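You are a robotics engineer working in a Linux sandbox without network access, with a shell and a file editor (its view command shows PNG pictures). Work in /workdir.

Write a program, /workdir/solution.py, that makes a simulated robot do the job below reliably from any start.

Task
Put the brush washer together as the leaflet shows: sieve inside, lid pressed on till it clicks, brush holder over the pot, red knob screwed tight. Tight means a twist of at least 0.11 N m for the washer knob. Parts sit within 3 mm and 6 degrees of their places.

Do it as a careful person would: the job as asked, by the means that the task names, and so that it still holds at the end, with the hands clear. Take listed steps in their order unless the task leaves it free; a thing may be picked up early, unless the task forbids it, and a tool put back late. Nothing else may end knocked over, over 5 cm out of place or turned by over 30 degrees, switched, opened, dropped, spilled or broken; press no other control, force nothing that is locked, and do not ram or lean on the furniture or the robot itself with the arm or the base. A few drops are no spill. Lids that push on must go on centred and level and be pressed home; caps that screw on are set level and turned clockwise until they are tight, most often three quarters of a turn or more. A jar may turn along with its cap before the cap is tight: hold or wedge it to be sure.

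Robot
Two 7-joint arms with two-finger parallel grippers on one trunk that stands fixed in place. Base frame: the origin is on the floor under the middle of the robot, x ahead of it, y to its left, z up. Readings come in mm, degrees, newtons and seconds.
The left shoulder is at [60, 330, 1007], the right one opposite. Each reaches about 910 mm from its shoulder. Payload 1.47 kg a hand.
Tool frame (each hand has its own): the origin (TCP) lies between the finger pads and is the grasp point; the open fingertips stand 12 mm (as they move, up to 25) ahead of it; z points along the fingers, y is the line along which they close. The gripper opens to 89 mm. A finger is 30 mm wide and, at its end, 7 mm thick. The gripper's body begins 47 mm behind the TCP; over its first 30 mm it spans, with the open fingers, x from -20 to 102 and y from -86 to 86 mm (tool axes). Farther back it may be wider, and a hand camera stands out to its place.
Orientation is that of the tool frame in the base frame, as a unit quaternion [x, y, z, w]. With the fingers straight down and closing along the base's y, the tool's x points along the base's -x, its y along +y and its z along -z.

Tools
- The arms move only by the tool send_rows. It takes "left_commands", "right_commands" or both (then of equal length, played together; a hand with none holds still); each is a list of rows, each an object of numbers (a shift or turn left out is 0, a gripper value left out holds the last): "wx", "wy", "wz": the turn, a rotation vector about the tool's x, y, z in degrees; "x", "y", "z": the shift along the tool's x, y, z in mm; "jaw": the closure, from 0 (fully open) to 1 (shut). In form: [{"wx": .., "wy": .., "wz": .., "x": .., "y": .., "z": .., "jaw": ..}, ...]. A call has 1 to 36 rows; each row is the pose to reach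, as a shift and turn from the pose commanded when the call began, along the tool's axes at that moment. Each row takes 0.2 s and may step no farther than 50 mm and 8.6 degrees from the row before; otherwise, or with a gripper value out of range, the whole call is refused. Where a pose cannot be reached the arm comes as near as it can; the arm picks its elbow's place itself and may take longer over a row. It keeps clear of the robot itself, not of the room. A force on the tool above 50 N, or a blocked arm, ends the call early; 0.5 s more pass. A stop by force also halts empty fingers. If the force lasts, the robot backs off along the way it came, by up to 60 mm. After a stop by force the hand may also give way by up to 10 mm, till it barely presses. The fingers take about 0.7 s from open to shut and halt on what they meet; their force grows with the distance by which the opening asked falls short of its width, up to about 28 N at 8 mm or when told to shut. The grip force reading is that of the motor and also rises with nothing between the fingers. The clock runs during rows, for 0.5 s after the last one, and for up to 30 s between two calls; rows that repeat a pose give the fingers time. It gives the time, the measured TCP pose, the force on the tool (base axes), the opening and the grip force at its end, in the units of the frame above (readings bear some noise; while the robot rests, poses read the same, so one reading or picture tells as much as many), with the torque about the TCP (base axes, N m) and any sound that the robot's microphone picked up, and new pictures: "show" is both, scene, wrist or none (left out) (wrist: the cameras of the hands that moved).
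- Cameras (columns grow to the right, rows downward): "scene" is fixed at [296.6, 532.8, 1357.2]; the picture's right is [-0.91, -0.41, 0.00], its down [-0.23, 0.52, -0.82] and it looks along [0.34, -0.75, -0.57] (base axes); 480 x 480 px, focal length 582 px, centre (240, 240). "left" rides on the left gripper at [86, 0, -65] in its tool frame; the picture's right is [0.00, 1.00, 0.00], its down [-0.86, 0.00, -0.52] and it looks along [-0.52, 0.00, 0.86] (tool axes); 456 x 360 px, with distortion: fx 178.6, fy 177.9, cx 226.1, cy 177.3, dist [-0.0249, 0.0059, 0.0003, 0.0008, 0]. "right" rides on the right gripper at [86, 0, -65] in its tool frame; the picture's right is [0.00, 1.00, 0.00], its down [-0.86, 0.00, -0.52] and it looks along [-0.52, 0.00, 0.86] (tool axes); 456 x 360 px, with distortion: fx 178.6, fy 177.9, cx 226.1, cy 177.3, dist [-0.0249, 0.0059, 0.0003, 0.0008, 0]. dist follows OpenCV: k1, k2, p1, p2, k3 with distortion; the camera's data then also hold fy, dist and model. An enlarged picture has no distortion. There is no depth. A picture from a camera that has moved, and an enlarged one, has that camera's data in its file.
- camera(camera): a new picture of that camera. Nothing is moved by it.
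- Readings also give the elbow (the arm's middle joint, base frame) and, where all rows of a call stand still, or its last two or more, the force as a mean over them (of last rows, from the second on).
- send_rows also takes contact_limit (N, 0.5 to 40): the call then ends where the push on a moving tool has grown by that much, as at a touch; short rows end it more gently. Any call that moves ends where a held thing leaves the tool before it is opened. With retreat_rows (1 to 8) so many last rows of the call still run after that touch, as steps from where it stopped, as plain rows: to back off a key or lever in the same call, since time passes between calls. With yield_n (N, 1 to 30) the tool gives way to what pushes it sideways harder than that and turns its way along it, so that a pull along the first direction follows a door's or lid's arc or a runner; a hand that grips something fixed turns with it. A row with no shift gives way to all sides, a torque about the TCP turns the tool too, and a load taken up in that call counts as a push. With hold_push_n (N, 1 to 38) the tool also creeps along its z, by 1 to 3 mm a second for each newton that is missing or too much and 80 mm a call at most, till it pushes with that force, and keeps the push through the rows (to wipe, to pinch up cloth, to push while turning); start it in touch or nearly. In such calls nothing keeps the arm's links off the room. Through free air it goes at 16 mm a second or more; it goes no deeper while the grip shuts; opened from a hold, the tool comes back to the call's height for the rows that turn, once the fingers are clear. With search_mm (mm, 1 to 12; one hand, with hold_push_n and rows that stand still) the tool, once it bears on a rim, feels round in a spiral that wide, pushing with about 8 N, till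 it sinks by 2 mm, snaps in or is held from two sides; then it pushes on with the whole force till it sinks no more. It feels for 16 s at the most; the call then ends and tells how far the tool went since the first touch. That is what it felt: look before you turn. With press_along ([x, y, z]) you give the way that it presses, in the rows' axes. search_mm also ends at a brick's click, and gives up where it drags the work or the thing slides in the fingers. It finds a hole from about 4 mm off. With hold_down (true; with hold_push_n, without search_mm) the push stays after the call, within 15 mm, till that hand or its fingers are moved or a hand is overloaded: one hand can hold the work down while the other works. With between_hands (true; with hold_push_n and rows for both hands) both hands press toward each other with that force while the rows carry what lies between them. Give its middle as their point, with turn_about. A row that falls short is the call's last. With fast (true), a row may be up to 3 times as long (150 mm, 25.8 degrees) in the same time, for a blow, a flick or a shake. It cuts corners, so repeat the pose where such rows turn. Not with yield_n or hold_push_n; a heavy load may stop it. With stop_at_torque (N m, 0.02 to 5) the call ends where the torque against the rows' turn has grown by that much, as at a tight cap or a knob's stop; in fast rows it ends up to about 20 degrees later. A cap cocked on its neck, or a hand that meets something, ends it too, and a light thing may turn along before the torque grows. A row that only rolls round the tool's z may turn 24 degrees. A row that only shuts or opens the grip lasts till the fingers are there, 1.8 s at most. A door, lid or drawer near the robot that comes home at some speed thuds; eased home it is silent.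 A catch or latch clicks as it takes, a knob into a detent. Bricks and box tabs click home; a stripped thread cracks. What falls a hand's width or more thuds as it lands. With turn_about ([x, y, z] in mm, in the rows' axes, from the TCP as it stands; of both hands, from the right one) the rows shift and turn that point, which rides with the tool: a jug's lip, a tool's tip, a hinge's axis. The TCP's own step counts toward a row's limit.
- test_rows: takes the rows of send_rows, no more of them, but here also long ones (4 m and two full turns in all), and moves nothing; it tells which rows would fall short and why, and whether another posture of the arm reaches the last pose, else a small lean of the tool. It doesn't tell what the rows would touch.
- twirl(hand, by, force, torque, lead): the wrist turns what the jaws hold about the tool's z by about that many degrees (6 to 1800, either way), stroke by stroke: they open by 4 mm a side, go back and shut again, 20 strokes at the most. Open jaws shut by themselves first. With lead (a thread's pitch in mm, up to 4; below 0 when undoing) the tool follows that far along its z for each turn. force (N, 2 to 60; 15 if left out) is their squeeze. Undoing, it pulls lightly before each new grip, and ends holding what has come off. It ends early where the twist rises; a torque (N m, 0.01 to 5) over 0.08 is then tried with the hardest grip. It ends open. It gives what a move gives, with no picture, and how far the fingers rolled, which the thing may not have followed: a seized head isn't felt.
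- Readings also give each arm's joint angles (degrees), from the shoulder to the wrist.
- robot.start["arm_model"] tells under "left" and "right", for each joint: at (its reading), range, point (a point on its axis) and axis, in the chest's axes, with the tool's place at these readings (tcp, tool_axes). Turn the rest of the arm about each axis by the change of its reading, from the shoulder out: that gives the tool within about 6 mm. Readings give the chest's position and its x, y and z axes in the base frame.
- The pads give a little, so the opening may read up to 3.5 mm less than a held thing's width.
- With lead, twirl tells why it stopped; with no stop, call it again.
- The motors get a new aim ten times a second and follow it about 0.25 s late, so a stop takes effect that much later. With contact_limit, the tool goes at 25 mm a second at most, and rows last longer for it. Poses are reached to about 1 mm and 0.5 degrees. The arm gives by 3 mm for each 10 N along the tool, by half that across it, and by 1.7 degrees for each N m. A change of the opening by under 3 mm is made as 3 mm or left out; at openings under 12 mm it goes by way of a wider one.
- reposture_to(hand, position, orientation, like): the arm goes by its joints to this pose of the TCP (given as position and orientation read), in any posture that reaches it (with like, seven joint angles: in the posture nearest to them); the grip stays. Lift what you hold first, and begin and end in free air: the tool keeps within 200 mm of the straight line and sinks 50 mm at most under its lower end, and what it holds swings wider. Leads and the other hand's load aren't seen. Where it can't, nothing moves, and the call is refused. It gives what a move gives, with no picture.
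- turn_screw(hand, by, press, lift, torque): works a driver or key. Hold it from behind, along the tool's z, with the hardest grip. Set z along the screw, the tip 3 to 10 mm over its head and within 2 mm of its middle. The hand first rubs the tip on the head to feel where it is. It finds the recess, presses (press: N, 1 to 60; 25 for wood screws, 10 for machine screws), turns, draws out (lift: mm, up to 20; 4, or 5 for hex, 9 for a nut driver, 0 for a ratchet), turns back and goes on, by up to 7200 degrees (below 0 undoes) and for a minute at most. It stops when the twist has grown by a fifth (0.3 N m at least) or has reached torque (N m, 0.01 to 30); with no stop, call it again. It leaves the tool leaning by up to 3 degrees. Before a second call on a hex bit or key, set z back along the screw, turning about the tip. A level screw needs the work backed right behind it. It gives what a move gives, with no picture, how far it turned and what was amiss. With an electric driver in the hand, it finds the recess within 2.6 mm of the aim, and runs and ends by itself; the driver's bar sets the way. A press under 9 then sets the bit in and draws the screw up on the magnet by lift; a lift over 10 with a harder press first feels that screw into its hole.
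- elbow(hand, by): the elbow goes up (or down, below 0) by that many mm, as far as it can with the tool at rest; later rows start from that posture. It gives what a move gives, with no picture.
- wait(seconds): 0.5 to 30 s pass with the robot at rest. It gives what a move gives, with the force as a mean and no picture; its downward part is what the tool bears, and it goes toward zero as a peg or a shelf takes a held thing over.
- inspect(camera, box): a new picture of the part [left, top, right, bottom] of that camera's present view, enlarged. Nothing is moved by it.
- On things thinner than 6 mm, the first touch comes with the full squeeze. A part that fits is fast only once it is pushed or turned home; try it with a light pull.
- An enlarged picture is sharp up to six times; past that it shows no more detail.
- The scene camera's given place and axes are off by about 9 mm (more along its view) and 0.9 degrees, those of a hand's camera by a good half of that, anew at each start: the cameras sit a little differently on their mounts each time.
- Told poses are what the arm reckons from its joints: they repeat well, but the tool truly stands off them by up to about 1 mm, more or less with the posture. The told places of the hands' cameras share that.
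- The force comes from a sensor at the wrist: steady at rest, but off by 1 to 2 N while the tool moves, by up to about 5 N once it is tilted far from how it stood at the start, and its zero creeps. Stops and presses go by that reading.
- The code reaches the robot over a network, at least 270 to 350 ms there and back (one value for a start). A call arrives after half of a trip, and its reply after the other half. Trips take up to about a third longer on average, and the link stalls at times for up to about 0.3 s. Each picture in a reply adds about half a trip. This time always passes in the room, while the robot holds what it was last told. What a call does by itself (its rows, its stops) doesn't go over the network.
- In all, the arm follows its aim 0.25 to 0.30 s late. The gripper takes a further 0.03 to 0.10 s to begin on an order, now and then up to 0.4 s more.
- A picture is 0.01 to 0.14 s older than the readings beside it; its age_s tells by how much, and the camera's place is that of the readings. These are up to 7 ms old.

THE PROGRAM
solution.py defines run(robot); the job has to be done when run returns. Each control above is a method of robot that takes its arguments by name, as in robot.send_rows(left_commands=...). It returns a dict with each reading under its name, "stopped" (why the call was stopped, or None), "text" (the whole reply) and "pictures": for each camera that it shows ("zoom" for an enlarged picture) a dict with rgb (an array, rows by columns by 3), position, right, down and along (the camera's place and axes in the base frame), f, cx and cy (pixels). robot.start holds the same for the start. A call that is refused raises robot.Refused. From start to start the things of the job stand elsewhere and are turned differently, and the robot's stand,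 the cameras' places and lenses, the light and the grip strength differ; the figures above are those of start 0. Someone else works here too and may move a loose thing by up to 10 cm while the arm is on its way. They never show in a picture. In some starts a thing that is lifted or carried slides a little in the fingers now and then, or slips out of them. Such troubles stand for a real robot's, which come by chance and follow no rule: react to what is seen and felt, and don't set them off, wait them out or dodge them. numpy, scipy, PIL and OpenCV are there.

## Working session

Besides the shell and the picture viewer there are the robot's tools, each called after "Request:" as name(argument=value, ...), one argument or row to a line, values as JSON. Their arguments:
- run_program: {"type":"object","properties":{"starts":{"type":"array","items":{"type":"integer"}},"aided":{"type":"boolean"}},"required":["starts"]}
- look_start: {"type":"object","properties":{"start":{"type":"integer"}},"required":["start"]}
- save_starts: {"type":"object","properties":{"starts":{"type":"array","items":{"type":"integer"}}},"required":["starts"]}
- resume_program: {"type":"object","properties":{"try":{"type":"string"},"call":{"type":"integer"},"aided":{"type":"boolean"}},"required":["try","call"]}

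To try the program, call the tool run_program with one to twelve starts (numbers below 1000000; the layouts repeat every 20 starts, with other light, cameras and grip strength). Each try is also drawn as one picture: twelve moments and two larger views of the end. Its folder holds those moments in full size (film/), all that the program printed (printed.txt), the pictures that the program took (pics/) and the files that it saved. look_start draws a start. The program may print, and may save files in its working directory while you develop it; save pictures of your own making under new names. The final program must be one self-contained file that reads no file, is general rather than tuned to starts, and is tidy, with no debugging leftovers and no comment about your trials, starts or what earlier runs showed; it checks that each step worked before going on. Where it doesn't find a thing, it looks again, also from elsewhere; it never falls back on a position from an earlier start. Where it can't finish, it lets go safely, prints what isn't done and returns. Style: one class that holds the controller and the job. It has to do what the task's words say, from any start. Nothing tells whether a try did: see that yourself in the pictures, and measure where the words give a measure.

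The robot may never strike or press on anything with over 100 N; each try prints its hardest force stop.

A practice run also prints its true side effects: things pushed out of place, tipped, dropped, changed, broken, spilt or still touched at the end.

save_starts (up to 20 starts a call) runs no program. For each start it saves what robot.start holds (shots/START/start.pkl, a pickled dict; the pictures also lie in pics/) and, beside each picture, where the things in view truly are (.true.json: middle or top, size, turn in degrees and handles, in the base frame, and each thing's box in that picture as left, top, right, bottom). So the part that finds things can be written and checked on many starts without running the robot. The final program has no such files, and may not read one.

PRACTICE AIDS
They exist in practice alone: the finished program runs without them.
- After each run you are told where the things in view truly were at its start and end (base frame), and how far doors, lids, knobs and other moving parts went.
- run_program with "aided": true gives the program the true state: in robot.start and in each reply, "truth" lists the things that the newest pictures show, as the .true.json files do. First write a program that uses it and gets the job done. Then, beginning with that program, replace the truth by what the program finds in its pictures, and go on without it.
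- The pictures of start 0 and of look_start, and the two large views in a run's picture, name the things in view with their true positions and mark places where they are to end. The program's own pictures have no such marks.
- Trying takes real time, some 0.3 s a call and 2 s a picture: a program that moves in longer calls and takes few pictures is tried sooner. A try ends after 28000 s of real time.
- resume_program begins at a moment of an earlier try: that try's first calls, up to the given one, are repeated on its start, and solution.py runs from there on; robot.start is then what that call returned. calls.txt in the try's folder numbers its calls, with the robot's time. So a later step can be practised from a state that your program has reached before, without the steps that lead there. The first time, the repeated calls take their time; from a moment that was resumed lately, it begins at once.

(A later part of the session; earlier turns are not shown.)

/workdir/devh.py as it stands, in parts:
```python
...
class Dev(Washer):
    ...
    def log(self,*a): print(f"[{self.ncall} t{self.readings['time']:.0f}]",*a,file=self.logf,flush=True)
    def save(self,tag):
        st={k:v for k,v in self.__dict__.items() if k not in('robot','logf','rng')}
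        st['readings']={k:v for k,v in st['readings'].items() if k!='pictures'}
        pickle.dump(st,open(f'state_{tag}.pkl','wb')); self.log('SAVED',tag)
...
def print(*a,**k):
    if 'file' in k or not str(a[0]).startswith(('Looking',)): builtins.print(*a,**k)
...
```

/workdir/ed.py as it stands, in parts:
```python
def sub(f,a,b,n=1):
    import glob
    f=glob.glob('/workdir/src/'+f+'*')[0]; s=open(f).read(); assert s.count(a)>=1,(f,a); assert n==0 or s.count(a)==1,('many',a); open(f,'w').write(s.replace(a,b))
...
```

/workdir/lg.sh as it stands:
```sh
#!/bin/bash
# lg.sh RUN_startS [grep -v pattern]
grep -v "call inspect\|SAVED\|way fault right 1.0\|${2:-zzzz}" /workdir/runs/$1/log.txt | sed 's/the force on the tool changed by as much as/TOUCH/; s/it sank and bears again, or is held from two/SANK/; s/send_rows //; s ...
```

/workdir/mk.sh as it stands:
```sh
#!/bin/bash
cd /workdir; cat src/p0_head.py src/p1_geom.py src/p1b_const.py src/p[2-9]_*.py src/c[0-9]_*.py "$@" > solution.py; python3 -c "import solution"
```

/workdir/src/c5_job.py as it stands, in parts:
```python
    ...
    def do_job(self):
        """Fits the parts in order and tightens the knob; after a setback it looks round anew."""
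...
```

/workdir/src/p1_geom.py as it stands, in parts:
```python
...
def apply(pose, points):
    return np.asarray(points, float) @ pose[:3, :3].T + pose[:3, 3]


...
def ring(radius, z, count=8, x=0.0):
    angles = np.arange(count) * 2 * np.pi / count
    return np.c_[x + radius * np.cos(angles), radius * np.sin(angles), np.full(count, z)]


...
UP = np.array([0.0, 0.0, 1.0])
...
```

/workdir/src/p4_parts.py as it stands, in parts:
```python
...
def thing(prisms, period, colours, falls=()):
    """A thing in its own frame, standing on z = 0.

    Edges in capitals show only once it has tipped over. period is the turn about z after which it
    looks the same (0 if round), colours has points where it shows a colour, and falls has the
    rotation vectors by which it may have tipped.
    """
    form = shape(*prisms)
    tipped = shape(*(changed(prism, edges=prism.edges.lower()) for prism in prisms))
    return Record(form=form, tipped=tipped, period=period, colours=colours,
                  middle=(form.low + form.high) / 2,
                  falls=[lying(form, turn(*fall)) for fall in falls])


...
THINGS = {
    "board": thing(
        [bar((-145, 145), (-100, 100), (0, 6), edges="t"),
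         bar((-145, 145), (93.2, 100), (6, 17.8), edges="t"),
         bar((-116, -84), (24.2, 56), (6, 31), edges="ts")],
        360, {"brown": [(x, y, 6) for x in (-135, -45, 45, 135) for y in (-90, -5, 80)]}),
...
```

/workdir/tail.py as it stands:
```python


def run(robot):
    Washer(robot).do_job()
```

```bash
cd /workdir && cat runs/050_start1003/printed.txt | head -40; ls runs/050_start1003 runs/050_start1003/film; ls runs/050_start1003/pics | head -150 | tr '\n' ' '; sed -n 1,160p runs/050_start1003/calls.txt | cut -c1-110
```

```text
Looking again: the sieve has slipped.
Looking again: the sieve is not where it was.
Looking again: the sieve is not to be found.
Looking again: the sieve is not to be found.
Looking again: the sieve has slipped.
Looking again: the sieve is not to be found.
Looking again: the sieve is not to be found.
Looking again: the sieve is not to be found.
Looking again: the sieve is not to be found.
Looking again: the sieve is not where it was.
Looking again: the sieve is not to be found.
Looking again: the sieve is not to be found.
Looking again: the sieve is not where it was.
Looking again: the sieve is not where it was.
Looking again: the sieve is not to be found.
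Looking again: the sieve is not to be found.
Looking again: the sieve is not to be found.
Looking again: the sieve is not to be found.
Looking again: the sieve is not to be found.
Looking again: the sieve is not to be found.
Looking again: the sieve is not to be found.
Looking again: the sieve is not to be found.
Looking again: the sieve is not to be found.
Looking again: the sieve is not to be found.
Not done: the sieve is not fitted, the lid is not fitted, the post is not fitted, the holder is not fitted, the knob is not fitted, the knob is not tight.
runs/050_start1003:
calls.txt
film
film.png
pics
printed.txt
solution.py

runs/050_start1003/film:
00_0s.png
01_45s.png
02_88s.png
03_168s.png
04_261s.png
05_384s.png
06_482s.png
07_677s.png
08_959s.png
09_1256s.png
10_1404s.png
11_1641s.png
000_left.json 000_left.png 000_right.json 000_right.png 000_scene.json 000_scene.png 003_zoom.json 003_zoom.png 007_zoom.json 007_zoom.png 008_zoom.json 008_zoom.png 009_zoom.json 009_zoom.png 010_zoom.json 010_zoom.png 011_zoom.json 011_zoom.png 015_zoom.json 015_zoom.png 019_zoom.json 019_zoom.png 026_zoom.json 026_zoom.png 030_zoom.json 030_zoom.png 042_zoom.json 042_zoom.png 043_zoom.json 043_zoom.png 044_zoom.json 044_zoom.png 045_zoom.json 045_zoom.png 046_zoom.json 046_zoom.png 047_zoom.json 047_zoom.png 052_zoom.json 052_zoom.png 055_zoom.json 055_zoom.png 059_zoom.json 059_zoom.png 061_zoom.json 061_zoom.png 064_zoom.json 064_zoom.png 066_zoom.json 066_zoom.png 069_zoom.json 069_zoom.png 072_zoom.json 072_zoom.png 077_zoom.json 077_zoom.png 078_zoom.json 078_zoom.png 079_zoom.json 079_zoom.png 080_zoom.json 080_zoom.png 081_zoom.json 081_zoom.png 082_zoom.json 082_zoom.png 087_zoom.json 087_zoom.png 089_zoom.json 089_zoom.png 093_zoom.json 093_zoom.png 095_zoom.json 095_zoom.png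 098_zoom.json 098_zoom.png 100_zoom.json 100_zoom.png 103_zoom.json 103_zoom.png 105_zoom.json 105_zoom.png 110_zoom.json 110_zoom.png 111_zoom.json 111_zoom.png 112_zoom.json 112_zoom.png 113_zoom.json 113_zoom.png 114_zoom.json 114_zoom.png 115_zoom.json 115_zoom.png 119_zoom.json 119_zoom.png 121_zoom.json 121_zoom.png 124_zoom.json 124_zoom.png 126_zoom.json 126_zoom.png 128_zoom.json 128_zoom.png 130_zoom.json 130_zoom.png 133_zoom.json 133_zoom.png 135_zoom.json 135_zoom.png 141_zoom.json 141_zoom.png 142_zoom.json 142_zoom.png 143_zoom.json 143_zoom.png 144_zoom.json 144_zoom.png 145_zoom.json 145_zoom.png 146_zoom.json 146_zoom.png 150_zoom.json 150_zoom.png 152_zoom.json 152_zoom.png 156_zoom.json 156_zoom.png 160_zoom.json 160_zoom.png 170_zoom.json 170_zoom.png 179_zoom.json 179_zoom.png 180_zoom.json 180_zoom.png 181_zoom.json 181_zoom.png 182_zoom.json 182_zoom.png 183_zoom.json 183_zoom.png 184_zoom.json 184_zoom.png 188_zoom.json 188_zoom.png 190_zoom.json 190_zoom.png 192_zoom.json 192_zoom.png 1 1.6 s send_rows
2 2.7 s send_rows
3 3.0 s inspect
4 5.9 s send_rows
5 7.0 s send_rows
6 7.3 s inspect
7 8.6 s inspect
8 9.1 s inspect
9 9.6 s inspect
10 10.1 s inspect
11 18.1 s send_rows
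12 20.6 s send_rows
13 21.0 s inspect
14 23.3 s reposture_to
15 24.6 s send_rows
16 25.2 s inspect
17 26.7 s send_rows
18 30.0 s send_rows
19 31.5 s send_rows
20 33.0 s send_rows
21 34.0 s send_rows
22 34.4 s inspect
23 40.2 s send_rows
24 43.2 s send_rows
25 43.7 s inspect
26 45.3 s send_rows
27 46.4 s send_rows
28 47.4 s send_rows
29 48.9 s send_rows
30 50.1 s send_rows
31 56.7 s send_rows
32 59.6 s send_rows
33 62.7 s send_rows
34 63.1 s inspect
35 63.6 s inspect
36 64.1 s inspect
37 64.6 s inspect
38 65.2 s inspect
39 65.7 s inspect
40 81.8 s send_rows
41 88.1 s send_rows
42 88.5 s inspect
43 90.7 s reposture_to
44 92.7 s send_rows
45 93.0 s inspect
46 98.7 s reposture_to
47 100.8 s send_rows
48 101.1 s inspect
49 102.5 s send_rows
50 103.0 s inspect
51 108.9 s send_rows
52 109.2 s inspect
53 110.7 s send_rows
54 111.0 s inspect
55 119.2 s send_rows
56 119.5 s inspect
57 121.5 s reposture_to
58 122.7 s send_rows
59 123.0 s inspect
60 125.0 s send_rows
61 128.4 s send_rows
62 131.3 s send_rows
63 131.6 s inspect
64 132.0 s inspect
65 132.5 s inspect
66 133.0 s inspect
67 133.5 s inspect
68 134.1 s inspect
69 151.3 s send_rows
70 153.7 s reposture_to
71 156.1 s send_rows
72 156.4 s inspect
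73 158.0 s send_rows
74 158.3 s inspect
75 167.7 s send_rows
76 170.2 s send_rows
77 170.5 s inspect
78 172.9 s send_rows
79 173.2 s inspect
80 179.2 s send_rows
81 179.6 s inspect
82 181.0 s send_rows
83 181.4 s inspect
84 190.6 s send_rows
85 190.9 s inspect
86 193.2 s send_rows
87 193.5 s inspect
88 199.6 s send_rows
89 205.4 s send_rows
90 208.8 s send_rows
91 209.2 s inspect
92 209.7 s inspect
93 210.2 s inspect
94 210.8 s inspect
95 211.3 s inspect
96 211.8 s inspect
97 228.0 s send_rows
98 230.5 s send_rows
99 230.8 s inspect
100 233.0 s send_rows
101 233.4 s inspect
102 241.0 s send_rows
103 241.4 s inspect
104 242.9 s send_rows
105 243.2 s inspect
106 250.2 s send_rows
107 250.6 s inspect
108 252.9 s send_rows
109 253.2 s inspect
110 260.9 s send_rows
111 261.2 s inspect
112 262.6 s send_rows
113 263.0 s inspect
114 268.5 s send_rows
115 274.5 s send_rows
116 276.9 s reposture_to
117 281.1 s send_rows
118 281.4 s inspect
119 281.9 s inspect
120 282.4 s inspect
121 282.9 s inspect
122 283.4 s inspect
123 283.9 s inspect
124 300.6 s send_rows
125 303.5 s send_rows
126 303.8 s inspect
127 306.1 s send_rows
128 306.4 s inspect
129 314.6 s send_rows
130 319.1 s send_rows
131 319.4 s inspect
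132 321.4 s send_rows
133 324.7 s reposture_to
134 325.8 s send_rows
135 326.1 s inspect
136 331.7 s send_rows
137 332.8 s send_rows
138 339.2 s reposture_to
139 340.3 s send_rows
140 343.8 s send_rows
141 345.3 s send_rows
142 346.6 s send_rows
143 347.7 s send_rows
144 348.1 s inspect
145 352.9 s send_rows
146 354.0 s send_rows
147 355.0 s send_rows
148 356.5 s send_rows
149 357.8 s send_rows
150 361.9 s send_rows
151 366.2 s send_rows
152 366.6 s inspect
153 367.0 s inspect
154 367.6 s inspect
155 368.1 s inspect
156 368.6 s inspect
157 369.1 s inspect
158 384.3 s send_rows
159 386.7 s send_rows
160 387.2 s inspect
```

View /workdir/runs/050_start1003/film.png

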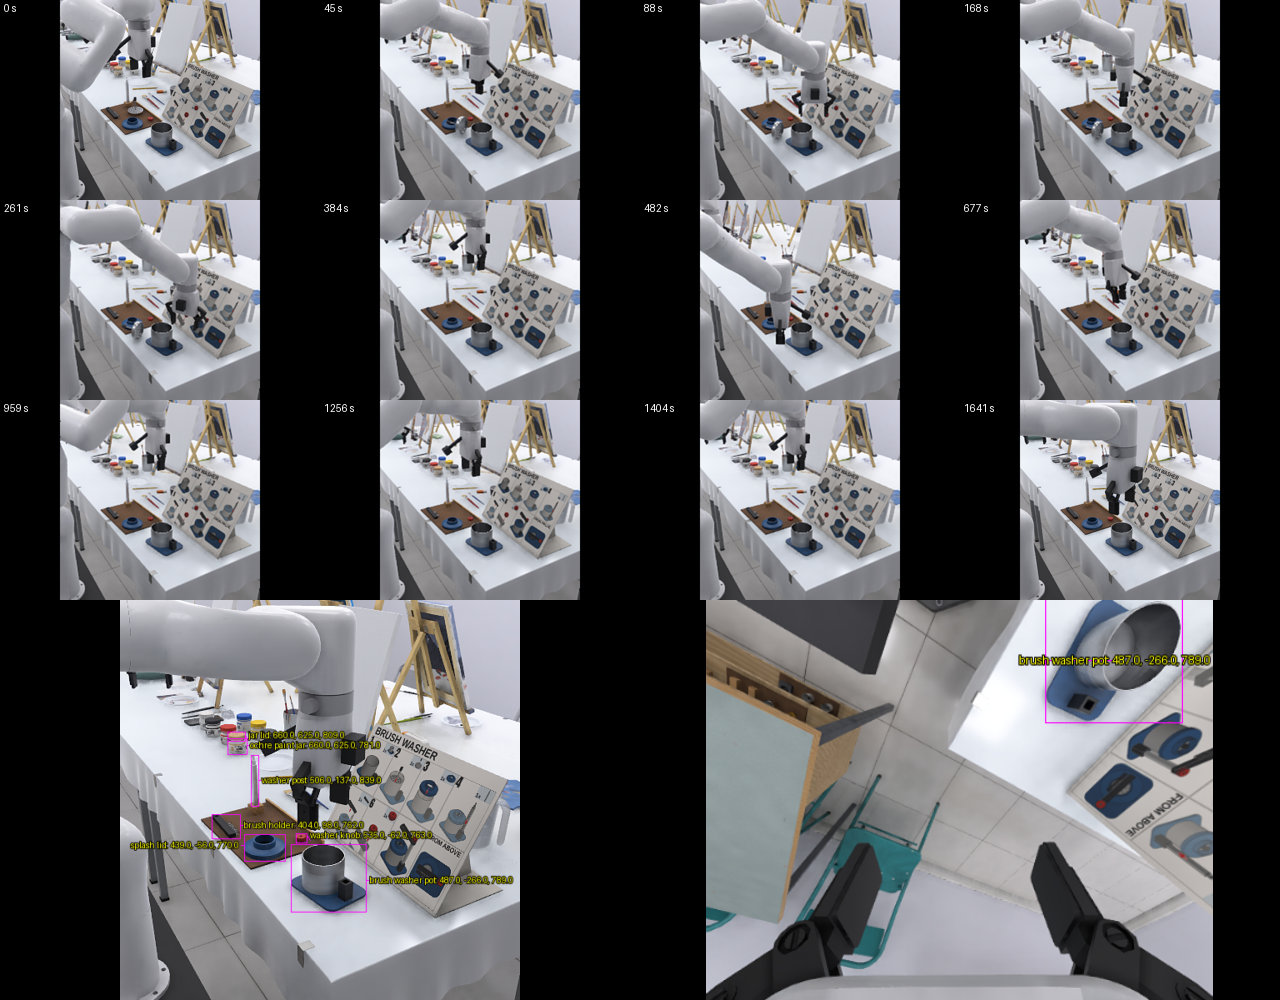

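```bash
cd /workdir && python3 -c "
from PIL import Image, ImageDraw
import glob
fs=[f'runs/050_start1003/pics/{n:03d}_zoom.png' for n in (52,55,59,61,150,152,156,160,170)]
W=Image.new('RGB',(456*3,360*3))
for k,f in enumerate(fs):
    i=Image.open(f).convert('RGB').resize((456,360)).rotate(180); ImageDraw.Draw(i).text((3,3),f[-12:],fill=(255,0,255)); W.paste(i,(k%3*456,k//3*360))
W.save('v/a.png')"
```

```text
(no output)
```

View /workdir/v/a.png

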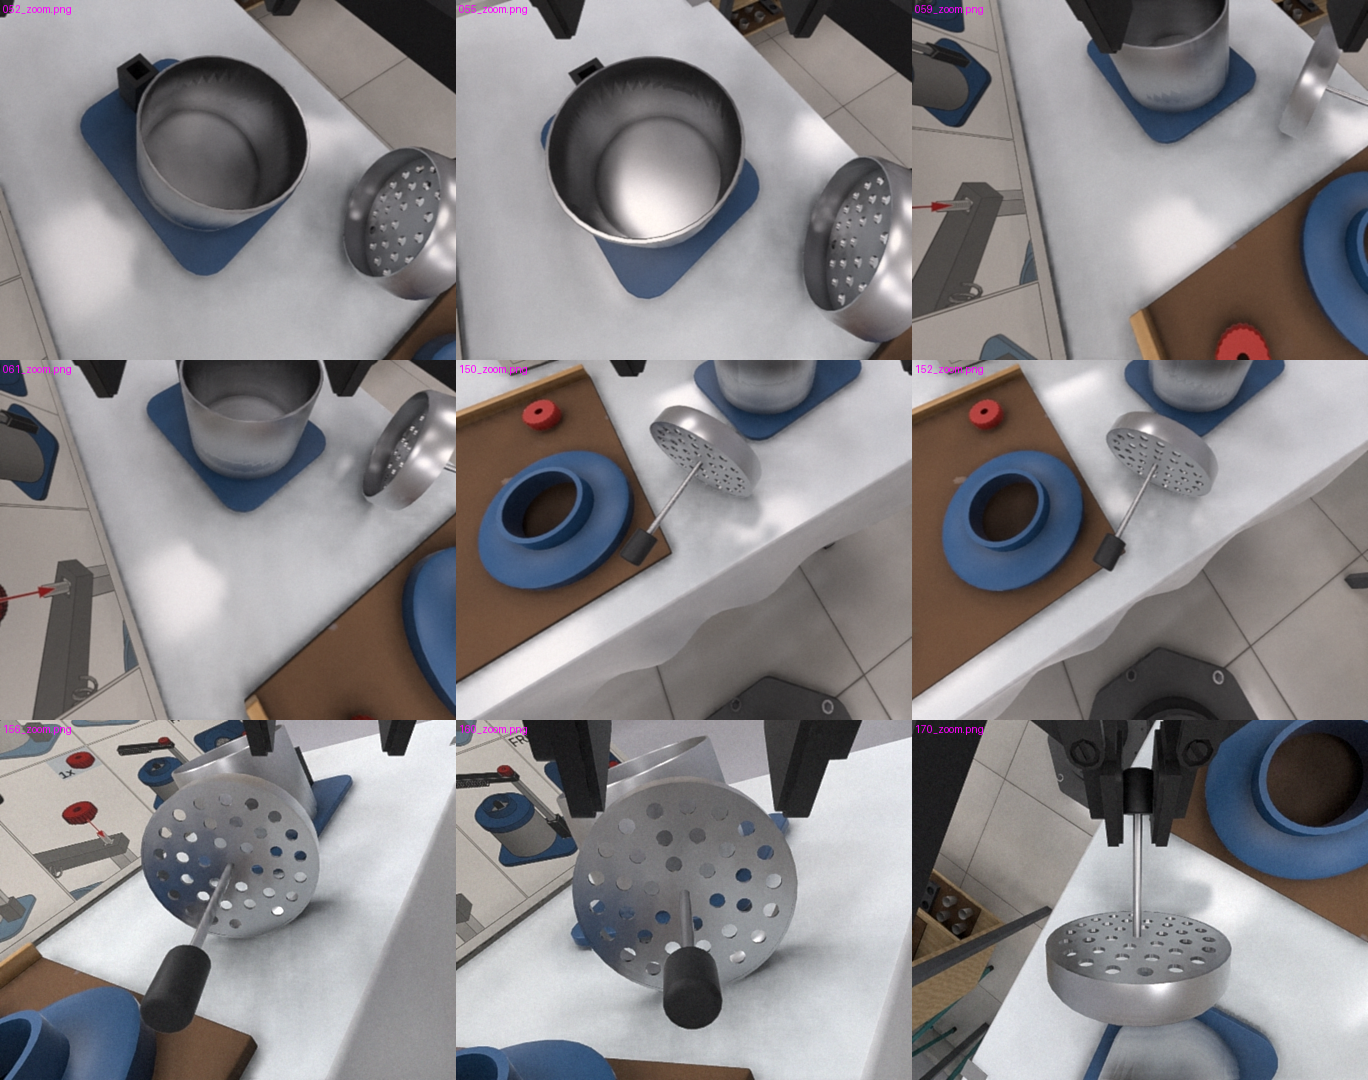

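```bash
cd /workdir && cat e12.py; echo ------; cat e13.py; echo -----; cat e8.py; cat runs/050_start1003/pics/170_zoom.json; cat runs/050_start1003/pics/179_zoom.json
```

```text
RESUME='/workdir/runs/045_start169/state_r.pkl'
def run(robot):
    w=Dev(robot)
    try: w.install('knob')
    except Exception: traceback.print_exc(); w.log('CRASH',traceback.format_exc()[-200:])
    w.call('camera',camera='scene')
------
CASES={169:('045_start169','d044'),166:('045_start166','d038')}
RESUME=None
def run(robot):
    global RESUME
    case=169 if abs(robot.start.get('left_finger_gap',0)-25.6)<1 else 166
    d,f=CASES[case]; RESUME=f'/workdir/runs/{d}/state_before_knob.pkl'
    w=Dev(robot); D=pickle.load(open(f'/workdir/runs/{d}/{f}_held_knob.pkl','rb'))
    level=D['views'][0].hands[0][1]; h=D['hand']; w.poses.pop('knob',None)
    w.held=Record(name='knob',hand=h,width=26,gap=w.gap(h),setbacks=0,pose=inv(level)@D['pose'])
    try:
        w.log('before',lean(w.load_pose())); w.check_load(); w.log('after',lean(w.load_pose()))
        if lean(w.load_pose())>7: raise Setback('swung')
    except Setback as e:
        w.astray.add('knob'); w.withdraw(); w.do_job()
    w.log('END',w.fitted,w.tight)
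-----
RESUME=None
WHICH=["knob"]*3
class Drop(Dev):
    def pick_up(self,name,route):
        self.skipn=99; super().pick_up(name,route); self.skipn=int(self.rng.choice([0,0,0,0,1]))
    def follow(self,hand,poses,gap=None,**limits):
        L=self.load(hand)
        if L and L.name in self.todrop and not limits and gap is None and np.linalg.norm((poses[-1]-self.tool(hand))[:2,3])>15:
          self.skipn-=1
          if self.skipn<0:
            self.todrop.remove(L.name)
            k=int(self.rng.integers(1,len(poses)+1)); poses=poses[:k+2][:21]
            steps=[inv(self.tool(hand))@p for p in poses]
            rows=[dict(zip(("x","y","z","wx","wy","wz"),np.r_[s[:3,3],rotvec(s)].tolist())) for s in steps]
            for r in rows[max(len(rows)-3,0):]: r['jaw']=1-(L.width+14)/89
            self.call('send_rows',**{hand+'_commands':rows}); self.log('DROP',L.name,k,pstr(self.load_pose()))
            self.call('wait',seconds=0.5)
            r=super().follow(hand,[self.tool(hand)],gap=0); r['stopped']='left the tool'; return r
        return super().follow(hand,poses,gap,**limits)
    def withdraw(self):
        super().withdraw(); self.nset=getattr(self,'nset',0)+1
        if self.nset>=11: raise KeyboardInterrupt
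def run(robot):
    w=Drop(robot); w.rng=np.random.default_rng(int(abs(robot.start['left_position'][0]*10+robot.start['right_position'][1]*10+robot.start['pictures']['left']['rgb'].sum()%1000)))
    w.todrop=list(WHICH) if not RESUME else []
    try: w.do_job()
    except KeyboardInterrupt: w.log('GAVE UP')
    except Exception: traceback.print_exc(); w.log('CRASH',traceback.format_exc())
    w.log('END',w.fitted,w.tight)
{"position": [413.7, -105.7, 915.7], "right": [-0.8246, -0.5046, 0.2556], "down": [-0.5489, 0.8231, -0.1462], "along": [-0.1366, -0.2609, -0.9557], "f": 261.2, "cx": 241.6, "cy": 203.9, "age_s": 0.033}{"position": [414.2, 123.3, 1144.7], "right": [-0.0862, 0.9963, -0.0022], "down": [0.8528, 0.0749, 0.5169], "along": [0.5151, 0.0427, -0.8561], "f": 409.3, "cx": 534.1, "cy": 419.8, "age_s": 0.027}
```

```bash
cd /workdir && cat sm.py; cat t_rec2.py; ls runs | sed 's/_.*//' | uniq -c | tail -15; du -sh runs; df -h . | tail -1
```

```text
"""sm.py RUN : one short report per try"""
import sys,glob,re
for d in sorted(glob.glob(f'runs/{sys.argv[1]}_*'),key=lambda d:int(d.split('start')[-1])):
    try: L=open(d+'/log.txt').read().split('\n')
    except FileNotFoundError: print(d,open(d+'/printed.txt').read()[:600]); continue
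    out=[]
    for l in L:
        if any(k in l for k in('SETBACK','CRASH','END ','RELAY','left the tool','thud','False h','DROP','SWING')):
            l=re.sub(r' joints .*','',l); l=re.sub(r'F \[.*?\] ','',l); l=re.sub(r'; the commanded.*?( at |$)',r'\1',l); l=re.sub(r'stopped in row.*','',l)
            out.append(re.sub(' +',' ',l)[:130])
        m=re.match(r'(\[.*?\]) (recognise|pin) (\w+) (f\d+) score (\S+).*? l(\S+) .*ERR \[(.*?)\].*tilt (\d+)',l)
        if m and (max(abs(float(x)) for x in m[7].split())>8 or abs(float(m[6])-int(m[8]))>15): out.append(f'{m[1]} {m[2]} {m[3]} {m[4]} s{m[5]} l{m[6]}/{m[8]} ERR {m[7]}')
        if 'NONE' in l: out.append(l)
        m=re.match(r'(\[.*?\]) held f\d+ score (\S+) n\d+ moved \[(.*?)\]',l)
        if m:
            v=[float(x) for x in m[3].split()]
            if max(map(abs,v))>3 or float(m[2])<.6: out.append(f'{m[1]} held {m[2]} {[round(x,1) for x in v]}')
    print(d[5:],*(out if len(out)<26 else out[:22]+['...']+out[-3:]),sep='\n   ')
"""t_rec2.py names [glob] : offline recognition of fallen parts"""
import pickle,glob,sys,time
from solution import *
import dv
from dv import revive,NAMES
np.set_printoptions(precision=1,suppress=True,linewidth=170)
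class R: pass
names=sys.argv[1].split(','); pat=sys.argv[2:] or ['runs/021_*/survey0.pkl','runs/02[3-9]_*/rec*.pkl']
V='-v' in pat
for f in [f for p in pat for f in sorted(glob.glob(p))]:
    d=pickle.load(open(f,'rb'))
    if d.get('name') and d['name'] not in names: continue
    views=[revive(v) for v in d['views']]; close=len(views)<3
    for v in views: v.slack=(.4,.08) if close else (.7,.25)
    r=R(); r.start=pickle.load(open('shots/0/start.pkl','rb')); w=Washer(r); T=dv.truth(d['truth'])
    w.poses={k:T[k] for k in('pot','board') if k in T} if 'name' not in d else dict(d['poses'])
    if 'board' not in w.poses: w.poses['board']=d['poses']['board']
    w.fitted=d.get('fitted',[]); w.astray=set(PARTS); line=f[5:].replace('.pkl','').replace('start','s')
    for t in d['truth']:
        n=NAMES.get(t['name'])
        if n not in names or (t['centre'][2]<700 and 'name' not in d) or n!=d.get('name',n): continue
        t0=time.time(); b=w.find_in_place(n,views) or w.recognise(n,views,*[around(np.array(t['centre']) if t['centre'][2]>700 else views[0].pose[:3,3],150),.44]*close)
        if not b: line+=f" | {n} NONE true {t['tilt']}"; continue
        P=apply(b.pose,b.form.cloud); e=middle(n,b.pose)-t['centre']; bad=np.linalg.norm(e)>9 or abs(lean(b.pose)-t['tilt'])>15
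        line+=f""" | {n} {"BAD" if bad else "ok"} s{b.score:.2f} r{b.rank:.2f} e{np.linalg.norm(e):.0f} l{lean(b.pose):.0f}/{t['tilt']} {time.time()-t0:.0f}s"""
        if bad: line+=f" at {middle(n,b.pose)} true {t['centre']}"
    print(line,flush=True)
      1 037
      1 038
      1 039
      8 040
      1 041
     10 042
      1 043
      1 044
     10 045
      1 046
      1 047
     10 048
     10 049
     10 050
      1 051
11G	runs
/dev/vda        252G   12G   70G  15% /
```

```bash
cd /workdir && ls runs/051_start1003 | head -30; cat > e14.py <<'E'
RESUME='/workdir/runs/051_start1003/state_before_sieve.pkl'
class Short(Dev):
    def withdraw(self):
        super().withdraw(); self.nset=getattr(self,'nset',0)+1
        if self.nset>=3: raise KeyboardInterrupt
    def pick_up(self,name,route):
        self.log('PICK',name); raise KeyboardInterrupt
    def look_over(self,name,spot):
        self.log('look_over',name,np.round(spot)); return super().look_over(name,spot)
def run(robot):
    w=Short(robot)
    w.astray.add('sieve'); w.last_place['sieve']=np.array([500.,-200,900])
    try: w.do_job()
    except KeyboardInterrupt: w.log('GAVE UP')
    except Exception: traceback.print_exc(); w.log('CRASH',traceback.format_exc())
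    w.log('END',w.fitted,w.tight)
E
./mk.sh devh.py e14.py
```

```text
calls.txt
d003_held_sieve.pkl
d004_held_sieve.pkl
d031_held_knob.pkl
d034_held_knob.pkl
f001_sieve.jpg
f002_sieve.jpg
f003_held.jpg
f004_held.jpg
f005_pot.jpg
f006_pot.jpg
f007_sieve.jpg
f008_lid.jpg
f009_lid.jpg
f010_held.jpg
f011_held.jpg
f012_pot.jpg
f013_pot.jpg
f014_lid.jpg
f015_post.jpg
f016_post.jpg
f017_held.jpg
f018_held.jpg
f019_pot.jpg
f020_pot.jpg
f021_post.jpg
f022_holder.jpg
f023_holder.jpg
f024_held.jpg
f025_held.jpg
```

Request:
resume_program(
  try="050_start1003",
  call=30,
  aided=true,
)

```text
start 1003: the program ran to its end; ended at 169 s after 46 calls; force stops 0; side effects: none; picture: runs/052_start1003/film.png
truly, at the start (base frame, mm): brush washer pot middle [487.0, -266.0, 789.0], turned -81.0 degrees; washer sieve middle [508.0, 49.0, 800.0], turned -87.0 degrees; washer post middle [506.0, 137.0, 839.0], turned -87.0 degrees; brush holder middle [404.0, 98.0, 762.0], turned 89.0 degrees; splash lid middle [440.0, -58.0, 770.0], turned -87.0 degrees; washer knob middle [535.0, -62.0, 763.0], turned -87.0 degrees; washer parts board middle [471.0, 36.0, 765.0], turned -87.0 degrees; brush washer leaflet middle [711.0, -247.0, 883.0], turned -90.0 degrees; wide 26 mm flat paintbrush middle [644.0, 130.0, 756.0], turned 87.0 degrees
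truly, at the end (base frame, mm): brush washer pot middle [487.0, -266.0, 789.0], turned -81.0 degrees; washer sieve middle [396.0, -134.0, 790.0], turned 32.0 degrees; washer post middle [506.0, 137.0, 839.0], turned -87.0 degrees; brush holder middle [404.0, 98.0, 762.0], turned 89.0 degrees; splash lid middle [439.0, -56.0, 770.0], turned -89.0 degrees; washer knob middle [535.0, -62.0, 763.0], turned -87.0 degrees; washer parts board middle [471.0, 36.0, 765.0], turned -87.0 degrees; brush washer leaflet middle [711.0, -247.0, 883.0], turned -90.0 degrees; wide 26 mm flat paintbrush middle [644.0, 130.0, 756.0], turned 87.0 degrees; 6 mm round paintbrush middle [693.0, 155.0, 754.0], turned 89.0 degrees; plastic cup middle [784.0, 89.0, 786.0], turned -120.0 degrees
truly, parts that move: water mister trigger turns from 0 (shut) to 20 (open) degrees: -0 at the start, -0 to -0 on the way, -0 at the end
```

```bash
cd /workdir && W=220 ./lg.sh 052_start1003; ls runs/052_start1003
```

```text
[19 t63] recognise sieve f1 score 0.45 rank 0.42 477.0,-247.9,831.0 y0.0 l3.5 ERR [ 78.49 -112.95 84.94] yaw -0.0 tilt 90 6s
[19 t63] survey board 470.1,34.7,750.0 y-87.6 l0.0 | pot 486.3,-266.2,750.0 y-80.6 l0.0 | post 506.2,135.9,756.1 y-88.4 l0.3 | sieve 477.0,-247.9,831.0 y0.0 l3.5 | lid 439.8,-56.6,756.1 y-0.0 l0.1 | holder 397.5,97.2,756
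[19 t63] look_over sieve [ 475. -247. 874.]
[23 t86] call reposture_to right F [0.2, -0.1, 0.2] at 484.2,-213.5,960.8 y120.1 l179.8 gap 88.3
[25 t87] measure sieve f2 score 0.13 n151 485.7,-254.2,759.0 y-80.6 l0.5 moved [ 2. -3.8 -0.2 0.4 0.2 -0. ] ERR [ 89.79 -120.57 13.03] yaw -0.0 tilt 90
[25 t87] recognise sieve NONE 4s
[25 t87] look_over sieve [ 530. -200. 900.]
[29 t97] measure sieve f3 score 0.32 n63 484.9,-251.5,759.6 y-80.6 l0.4 moved [ 1.2 -1. 0.4 -0. 0.4 0. ] ERR [ 89.16 -117.44 13.56] yaw 0.0 tilt 90
[29 t97] recognise sieve NONE 4s
[29 t97] look_over sieve [500. -70. 900.]
[33 t105] measure sieve f4 score 0.00 n0 483.6,-250.4,759.2 y-80.6 l0.0 moved [0. 0. 0. 0. 0. 0.] ERR [ 87.64 -116.43 13.2 ] yaw -0.0 tilt 90
[33 t105] recognise sieve NONE 4s
[33 t105] look_over sieve [ 500. -330. 900.]
[37 t115] measure sieve f5 score 0.12 n115 484.5,-250.2,759.2 y-80.6 l0.1 moved [ 0.9 0.2 0. 0. 0.1 -0. ] ERR [ 88.58 -116.27 13.21] yaw 0.0 tilt 90
[37 t115] recognise sieve NONE 4s
[37 t115] SETBACK the sieve is not to be found joints [7.5, -3.2, -9.9, 137.7, -0.7, 45.6, -31.7] [7.0, -34.3, -23.9, 129.5, -13.6, 82.7, -131.3]
[46 t130] recognise sieve f6 score 0.76 rank 0.45 419.5,-171.5,791.1 y31.8 l90.0 ERR [ 0.35 -0.1 1.1 ] yaw -0.0 tilt 90 7s
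[46 t130] survey board 468.8,34.3,750.0 y-87.5 l0.0 | pot 486.2,-266.1,750.0 y-80.3 l0.0 | post 506.1,135.6,756.0 y-87.7 l0.3 | sieve 419.5,-171.5,791.1 y31.8 l90.0 | lid 439.8,-56.9,756.1 y0.0 l0.1 | holder 397.2,97.0,7
[46 t130] look_over sieve [ 397. -134. 791.]
[51 t154] measure sieve f7 score 0.00 n0 483.5,-250.3,759.2 y-80.3 l0.0 moved [0. 0. 0. 0. 0. 0.] ERR [ 87.53 -116.28 13.2 ] yaw 0.0 tilt 90
[51 t154] recognise sieve f8 score 0.80 rank 0.47 419.7,-171.0,790.1 y-60.8 l89.9 ERR [0.38 0.35 0.17] yaw 0.0 tilt 90 4s
[51 t154] plan sieve left cost 81 take 376.9,-100.5,794.2 y-45.8 l137.8 put 479.5,-251.0,841.6 y-170.3 l130.0 0.6s
[56 t168] measure sieve f9 score 0.70 n458 419.7,-171.0,790.6 y-152.3 l90.1 moved [ 0.1 -0.1 0.4 0.4 -1. -0.2] ERR [0.56 0.37 0.57] yaw 0.0 tilt 90
[56 t168] pin sieve f10 score 0.70 n456 419.6,-171.2,790.1 y121.8 l90.0 moved [-0.1 -0.2 -0.1 -0. -0. 0. ] ERR [0.42 0.15 0.06] yaw -0.0 tilt 90
[56 t168] plan sieve left cost 82 take 377.1,-100.7,794.1 y-45.9 l137.7 put 479.5,-251.0,841.6 y-170.3 l130.0 0.6s
[56 t168] PICK sieve
[56 t168] GAVE UP
[56 t168] END [] False
calls.txt
d002_fit_sieve.pkl
d003_fit_sieve.pkl
d004_fit_sieve.pkl
d005_fit_sieve.pkl
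d007_fit_sieve.pkl
d009_fit_sieve.pkl
d010_fit_sieve.pkl
f001_rec_sieve.jpg
f002_sieve.jpg
f003_sieve.jpg
f004_sieve.jpg
f005_sieve.jpg
f006_rec_sieve.jpg
f007_sieve.jpg
f008_rec_sieve.jpg
f009_sieve.jpg
f010_sieve.jpg
film
film.png
log.txt
pics
printed.txt
rec019_sieve.pkl
rec025_sieve.pkl
rec029_sieve.pkl
rec033_sieve.pkl
rec037_sieve.pkl
rec046_sieve.pkl
rec051_sieve.pkl
solution.py
state_before_sieve.pkl
```

```bash
cd /workdir && sed -n 17,30p src/c4_find.py; cat dv.py; cat ed.py; ls runs/*/rec*_sieve.pkl | wc -l; ls runs/*/rec*.pkl | wc -l; ls runs/021_*/survey0.pkl | wc -l
```

```text
        return max(trials, key=lambda trial: trial.rank)

    def misfit(self, name, pose):
        """By how much a part would hang in the air on one side, or stick in other things."""
        points = apply(pose, THINGS[name].form.cloud)
        gaps = np.min([points[:, 2] - TABLE, *(distance(form, apply(inv(place), points))
                                               for form, place in self.bodies([name]))], axis=0)
        sides = (points - middle(name, pose)) @ ring(1, 0).T > -2
        return max(max(gaps[side].min() for side in sides.T) - 3, -gaps.min() - 4, 0)

    def pinpoint(self, name, views, guesses, slack, pivot=(0, 0, 0)):
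        """A fine fit, begun again round the first guess if it leaves many edges unexplained."""
        trials = [self.measure(name, views, guesses, slack, blurs, pivot)
                  for blurs in (BLURS, BLURS[3:])]
import pickle,sys,time,glob,numpy as np
from PIL import Image
exec(''.join(open(f).read() for f in ['/workdir/src/p0_head.py','/workdir/src/p1_geom.py','/workdir/src/p1b_const.py']+sorted(glob.glob('/workdir/src/p[2-9]_*.py'))))
np.set_printoptions(precision=2,suppress=True,linewidth=170)
NAMES={'brush washer pot':'pot','washer sieve':'sieve','washer post':'post','brush holder':'holder','splash lid':'lid','washer knob':'knob','washer parts board':'board','brush washer leaflet':'leaflet'}
def truth(T):
    out={}
    for t in T:
        if t['name'] in NAMES:
            n=NAMES[t['name']]; P=shift(t['centre'][0],t['centre'][1],round(t['centre'][2]-t['size'][2]/2))@turn(z=t['yaw'])
            out[n]=P@shift(0,6,0) if n=='holder' else P
    return out
def revive(v):
    v.rgb=v.rgb.astype(np.float32); v.slopes=[cv2.Sobel(v.rgb,cv2.CV_32F,x,1-x,scale=1/8) for x in(1,0)]; v.colours=colour_maps(v.rgb); v.open=None; return v
def draw(view,bodies,scale=1,others=()):
    im=cv2.resize(np.clip(view.rgb.astype(np.float32),0,255).astype(np.uint8),None,fx=scale,fy=scale,interpolation=cv2.INTER_CUBIC)
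    for b in bodies:
        p,w=visible_edges(view,b.form,b.pose,[(o.form,o.pose) for o in bodies if o is not b]+list(others))
        for u in (project(view,apply(b.pose,p))[0]+.5)*scale-.5: cv2.circle(im,tuple(np.round(u*8).astype(int)),5,(0,255,0),-1,cv2.LINE_AA,3)
    return im
def sheet(ims,out,cols=4,rot=True):
    h=max(i.shape[0] for i in ims); w=max(i.shape[1] for i in ims)
    W=np.zeros((h*((len(ims)+cols-1)//cols),w*min(cols,len(ims)),3),np.uint8)
    for k,i in enumerate(ims): W[k//cols*h:k//cols*h+i.shape[0],k%cols*w:k%cols*w+i.shape[1]]=i[::-1,::-1] if rot else i
    Image.fromarray(W).save(out)
def sub(f,a,b,n=1):
    import glob
    f=glob.glob('/workdir/src/'+f+'*')[0]; s=open(f).read(); assert s.count(a)>=1,(f,a); assert n==0 or s.count(a)==1,('many',a); open(f,'w').write(s.replace(a,b))
def method(f,name,text):
    """replaces a def (top-level or method) by text"""
    import glob,re
    f=glob.glob('/workdir/src/'+f+'*')[0]; s=open(f).read()
    m=re.search(r'^( *)def '+name+r'\(.*?(?=^\1(def |class |# |@)|^[A-Z#]|\Z)',s,re.S|re.M); assert m,name
    tail=m[0][len(m[0].rstrip('\n')):]
    open(f,'w').write(s[:m.start()]+(text.strip('\n')+tail if text else '')+s[m.end():])
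79
697
8
```

```bash
cd /workdir && cat > solution.py <<'E'
def run(robot):
    print(robot.start['text'][:1500])
    r=robot.camera(camera='scene')
    print([ (t['name'],t['centre'],t['tilt']) for t in r['truth'] if 'sieve' in t['name']])
    r=robot.camera(camera='left')
    print([ (t['name'],t['centre'],t['tilt']) for t in r['truth'] if 'sieve' in t['name']])
    r=robot.wait(seconds=1); print(r.get('heard'))
    r=robot.camera(camera='scene')
    print([ (t['name'],t['centre'],t['tilt']) for t in r['truth'] if 'sieve' in t['name']])
E
```

```text
(no output)
```

Request:
resume_program(
  try="050_start1003",
  call=145,
  aided=true,
)

```text
start 1003: the program ran to its end; ended at 359 s after 4 calls; force stops 0; side effects: bw sieve is still touched; picture: runs/053_start1003/film.png
truly, at the start (base frame, mm): brush washer pot middle [487.0, -266.0, 789.0], turned -81.0 degrees; washer sieve middle [508.0, 49.0, 800.0], turned -87.0 degrees; washer post middle [506.0, 137.0, 839.0], turned -87.0 degrees; brush holder middle [404.0, 98.0, 762.0], turned 89.0 degrees; splash lid middle [440.0, -58.0, 770.0], turned -87.0 degrees; washer knob middle [535.0, -62.0, 763.0], turned -87.0 degrees; washer parts board middle [471.0, 36.0, 765.0], turned -87.0 degrees; brush washer leaflet middle [711.0, -247.0, 883.0], turned -90.0 degrees; wide 26 mm flat paintbrush middle [644.0, 130.0, 756.0], turned 87.0 degrees
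truly, at the end (base frame, mm): brush washer pot middle [487.0, -266.0, 789.0], turned -81.0 degrees; washer sieve middle [442.0, -193.0, 939.0], turned -118.0 degrees; washer post middle [506.0, 137.0, 839.0], turned -87.0 degrees; brush holder middle [404.0, 98.0, 762.0], turned 89.0 degrees; splash lid middle [439.0, -56.0, 770.0], turned -89.0 degrees; washer knob middle [535.0, -62.0, 763.0], turned -87.0 degrees; brush washer leaflet middle [711.0, -247.0, 883.0], turned -90.0 degrees; washer parts board middle [471.0, 36.0, 765.0], turned -87.0 degrees; wide 26 mm flat paintbrush middle [644.0, 130.0, 756.0], turned 87.0 degrees
time: 355.8
left_position: [437.3, -180.4, 976.8]
left_orientation: [-0.226, 0.898, -0.097, 0.365]
left_force: [0.1, 0.4, 0.0]
left_moment: [-0.01, 0.09, -0.08]
left_finger_gap: 13.7
left_grip_force: 23.2
left_joint angles: [54.5, 19.8, 11.1, 100.8, -57.6, 53.0, -53.5]
left_elbow: [138.0, 203.8, 1265.1]
right_position: [351.2, -469.2, 1059.4]
right_orientation: [0.498, 0.867, 0.0, 0.002]
right_force: [0.2, 0.0, -0.2]
right_moment: [0.01, 0.03, 0.0]
right_finger_gap: 88.7
right_grip_force: 0.1
right_joint angles: [6.1, -34.4, -23.5, 129.8, -13.2, 82.2, -132.1]
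right_elbow: [-62.8, -364.1, 1275.8]
left joints allow a turn about the tool's z of: [120.0, -230.0]
chest position: [0.0, 0.1, 1006.9]
chest axes: [[1.0, 0.0, 0.0], [0.0, 1.0, 0.0001], [0.0, -0.0001, 1.0]]
[('washer sieve', [442.0, -193.0, 939.0], 21)]
[('washer sieve', [442.0, -193.0, 939.0], 21)]
None
[('washer sieve', [442.0, -193.0, 939.0], 21)]
```

```bash
cd /workdir && ./mk.sh tail.py && mkdir -p /tmp/old && cp solution.py /tmp/old/solution.py && python3 - <<'E'
from ed import *
sub('p4_','''    looks the same (0 if round), colours has points where it shows a colour, and falls has the
    rotation vectors by which it may have tipped.
    """''','''    looks the same (0 if round), colours has points where it shows a colour, and falls has the
    rotation vectors by which it may have tipped. Its weight acts at the centre of its bulk.
    """''')
sub('p4_','''    return Record(form=form, tipped=tipped, period=period, colours=colours,
                  middle=(form.low + form.high) / 2,
''','''    bulks = [prism.half.prod() for prism in prisms if not prism.hollow]
    return Record(form=form, tipped=tipped, period=period, colours=colours,
                  middle=(form.low + form.high) / 2, weight=np.average(form.middles, 0, bulks),
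''')
sub('c4_','sides = (points - middle(name, pose)) @ ring(1, 0).T > -2','sides = (points - apply(pose, THINGS[name].weight)) @ ring(1, 0).T > -2')
E
./mk.sh tail.py; python3 -c "
from solution import *
for n,t in THINGS.items(): print(n,t.middle.round(1),t.weight.round(1))"
export OMP_NUM_THREADS=1 OPENBLAS_NUM_THREADS=1
(python3 t_rec2.py sieve 'runs/021_*/survey0.pkl' 'runs/*/rec*_sieve.pkl' > /tmp/new_sieve.txt 2>&1 &
sed 's/^from solution import \*/import sys; sys.path.insert(0,"\/tmp\/old")\nfrom solution import */' t_rec2.py > t_rec2_old.py; python3 t_rec2_old.py sieve 'runs/021_*/survey0.pkl' 'runs/*/rec*_sieve.pkl' > /tmp/old_sieve.txt 2>&1; wait); wc -l /tmp/*_sieve.txt
```

```text
board [ 0.  -0.  15.5] [-6.4  8.2  4.5]
pot [ 0.  -0.  40.4] [-12.3   0.   38.3]
sieve [ 0.   0.  43.6] [ 0.   0.  10.2]
lid [ 0.   0.  14.5] [ 0.   0.  10.1]
post [ 0.  -0.  83.2] [ 0.   0.  74.7]
holder [ 0.  -6.1  5.9] [-6.5 -4.1  5.9]
knob [0. 0. 7.] [0.  0.  8.3]
   87 /tmp/new_sieve.txt
   87 /tmp/old_sieve.txt
  174 total
```

```bash
cd /workdir && python3 - <<'E'
import re
for a,b in zip(open('/tmp/old_sieve.txt'),open('/tmp/new_sieve.txt')):
    f=lambda s: re.sub(r' \d+s( |$)',' ',s.strip())
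    a,b=f(a),f(b)
    if a!=b or 'ok' not in b: print(a.replace('sieve',''),' ==> ',b.split('|')[-1].replace('sieve','') if a!=b else 'same')
E
```

```text
021_s11/survey0  ==>  same
024_s102/rec057_ |  BAD s0.45 r0.38 e158 l51/5 at [ 447.3 -200.3  877.6] true [357.0, -99.0, 797.0]  ==>    BAD s0.38 r0.36 e182 l3/5 at [ 451.7 -232.6  875.5] true [357.0, -99.0, 797.0]
024_s102/rec062_ |  NONE true 5  ==>  same
036_s142/rec035_ |  BAD s0.47 r0.45 e969 l7/0 at [ 441.9 -238.5  872.3] true [506.0, -738.0, 44.0]  ==>  same
036_s142/rec040_ |  NONE true 0  ==>  same
036_s142/rec044_ |  NONE true 0  ==>  same
036_s142/rec048_ |  NONE true 0  ==>  same
036_s142/rec052_ |  NONE true 0  ==>  same
036_s142/rec062_ |  BAD s0.46 r0.43 e994 l13/0 at [ 366.8 -216.6  878.4] true [506.0, -738.0, 44.0]  ==>    BAD s0.46 r0.42 e994 l13/0 at [ 366.8 -216.6  878.4] true [506.0, -738.0, 44.0]
036_s142/rec067_ |  BAD s0.48 r0.45 e988 l15/0 at [ 366.8 -203.7  863. ] true [506.0, -738.0, 44.0]  ==>  same
036_s142/rec080_ |  BAD s0.51 r0.43 e1001 l13/0 at [ 367.2 -209.4  882.9] true [506.0, -738.0, 44.0]  ==>    BAD s0.51 r0.49 e1000 l78/0 at [ 361.6 -196.1  871.4] true [506.0, -738.0, 44.0]
036_s142/rec085_ |  NONE true 0  ==>  same
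036_s142/rec089_ |  NONE true 0  ==>  same
036_s142/rec093_ |  NONE true 0  ==>  same
036_s142/rec097_ |  NONE true 0  ==>  same
036_s142/rec112_ |  BAD s0.60 r0.57 e992 l36/0 at [ 344.  -235.1  883.4] true [506.0, -738.0, 44.0]  ==>    BAD s0.57 r0.40 e997 l10/0 at [ 362.9 -225.2  886.5] true [506.0, -738.0, 44.0]
036_s142/rec118_ |  NONE true 0  ==>  same
036_s142/rec122_ |  NONE true 0  ==>  same
036_s142/rec126_ |  NONE true 0  ==>  same
036_s142/rec130_ |  NONE true 0  ==>  same
036_s142/rec144_ |  BAD s0.60 r0.50 e996 l4/0 at [ 367.9 -214.2  880.1] true [506.0, -738.0, 44.0]  ==>    BAD s0.60 r0.49 e996 l4/0 at [ 367.9 -214.2  880.1] true [506.0, -738.0, 44.0]
036_s142/rec150_ |  NONE true 0  ==>  same
036_s142/rec162_ |  BAD s0.57 r0.40 e1006 l25/0 at [ 350.5 -219.6  892.3] true [506.0, -738.0, 44.0]  ==>    BAD s0.44 r0.43 e1002 l80/0 at [ 361.1 -197.   875.1] true [506.0, -738.0, 44.0]
036_s142/rec167_ |  BAD s0.52 r0.49 e987 l13/0 at [ 361.8 -205.3  862.2] true [506.0, -738.0, 44.0]  ==>  same
036_s142/rec179_ |  BAD s0.63 r0.60 e992 l36/0 at [ 342.9 -234.3  883.5] true [506.0, -738.0, 44.0]  ==>    BAD s0.54 r0.47 e973 l92/0 at [ 327. -140.  791.] true [506.0, -738.0, 44.0]
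036_s142/rec184_ |  NONE true 0  ==>  same
036_s142/rec188_ |  NONE true 0  ==>  same
036_s142/rec192_ |  NONE true 0  ==>  same
036_s142/rec196_ |  NONE true 0  ==>  same
052_s1003/rec019_ |  BAD s0.45 r0.42 e161 l4/90 at [ 474.5 -246.9  874.5] true [396.0, -134.0, 790.0]  ==>    ok s0.77 r0.77 e2 l90/90 
052_s1003/rec025_ |  NONE true 90  ==>  same
052_s1003/rec029_ |  NONE true 90  ==>  same
052_s1003/rec033_ |  NONE true 90  ==>  same
052_s1003/rec037_ |  NONE true 90  ==>  same
052_s1003/rec046_ |  ok s0.76 r0.45 e1 l90/90   ==>    ok s0.76 r0.75 e1 l90/90 
052_s1003/rec051_ |  ok s0.80 r0.47 e1 l90/90   ==>    ok s0.80 r0.78 e1 l90/90 
```

```bash
cd /workdir && for n in lid post holder knob; do echo $n $(ls runs/*/rec*_$n.pkl | wc -l); done
export OMP_NUM_THREADS=1 OPENBLAS_NUM_THREADS=1
(python3 t_rec2.py lid,post,holder 'runs/021_*/survey0.pkl' 'runs/*/rec*_lid.pkl' 'runs/*/rec*_post.pkl' 'runs/*/rec*_holder.pkl' > /tmp/new_o.txt 2>&1 &
python3 t_rec2_old.py lid,post,holder 'runs/021_*/survey0.pkl' 'runs/*/rec*_lid.pkl' 'runs/*/rec*_post.pkl' 'runs/*/rec*_holder.pkl' > /tmp/old_o.txt 2>&1; wait); wc -l /tmp/*_o.txt
```

```text
lid 14
post 407
holder 130
knob 62
Still running in the background as job /tmp/bash_jobs.1000/784d6345ffb4 (pid 14680).
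```

```bash
cd /workdir; cat /tmp/bash_jobs.1000/784d6345ffb4/rc 2>/dev/null; pgrep -af t_rec2; wc -l /tmp/*_o.txt; md5sum solution.py; diff keep/sol_ctx9_a.py solution.py
```

```text
  74 /tmp/new_o.txt
  74 /tmp/old_o.txt
 148 total
543b6fd01af6d056e29229d23d2f7b15  solution.py
418c418
<     rotation vectors by which it may have tipped.
---
>     rotation vectors by which it may have tipped. Its weight acts at the centre of its bulk.
421a422
>     bulks = [prism.half.prod() for prism in prisms if not prism.hollow]
423c424
<                   middle=(form.low + form.high) / 2,
---
>                   middle=(form.low + form.high) / 2, weight=np.average(form.middles, 0, bulks),
1269c1270
<         sides = (points - middle(name, pose)) @ ring(1, 0).T > -2
---
>         sides = (points - apply(pose, THINGS[name].weight)) @ ring(1, 0).T > -2
```

```bash
cd /workdir && sleep 570; wc -l /tmp/*_o.txt
```

```text
  179 /tmp/new_o.txt
  179 /tmp/old_o.txt
  358 total
```

```bash
cd /workdir; pgrep -c -f t_rec2; wc -l /tmp/*_o.txt; cat > cmp.py <<'E'
import re,sys
n=same=0; cnt={}
for a,b in zip(open(sys.argv[1]),open(sys.argv[2])):
    f=lambda s: re.sub(r' \d+s( |$)',' ',s.strip())
    a,b=f(a),f(b)
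    for x,y in zip(a.split('|')[1:],b.split('|')[1:]):
        k=(x.split()[0],x.split()[1],y.split()[1]); cnt[k]=cnt.get(k,0)+1
        if k[1]!=k[2]: print(a.split('|')[0],x[:50],'==>',y[:50])
print(cnt)
E
python3 cmp.py /tmp/old_o.txt /tmp/new_o.txt
```

```text
2
  302 /tmp/new_o.txt
  304 /tmp/old_o.txt
  606 total
024_s100/rec468_post   post NONE true 90 ==>  post BAD s0.48 r0.27 e170 l86/90 at [ 749.3 -128.
024_s104/rec358_post   post NONE true 90 ==>  post BAD s0.57 r0.29 e1077 l82/90 at [ 612.3 -213
031_s121/rec131_post   post NONE true 98 ==>  post BAD s0.63 r0.50 e79 l92/98 at [519.3  47.8 7
{('post', 'ok', 'ok'): 92, ('holder', 'ok', 'ok'): 6, ('lid', 'ok', 'ok'): 20, ('holder', 'BAD', 'BAD'): 2, ('post', 'NONE', 'NONE'): 161, ('post', 'BAD', 'BAD'): 32, ('post', 'NONE', 'BAD'): 3}
```

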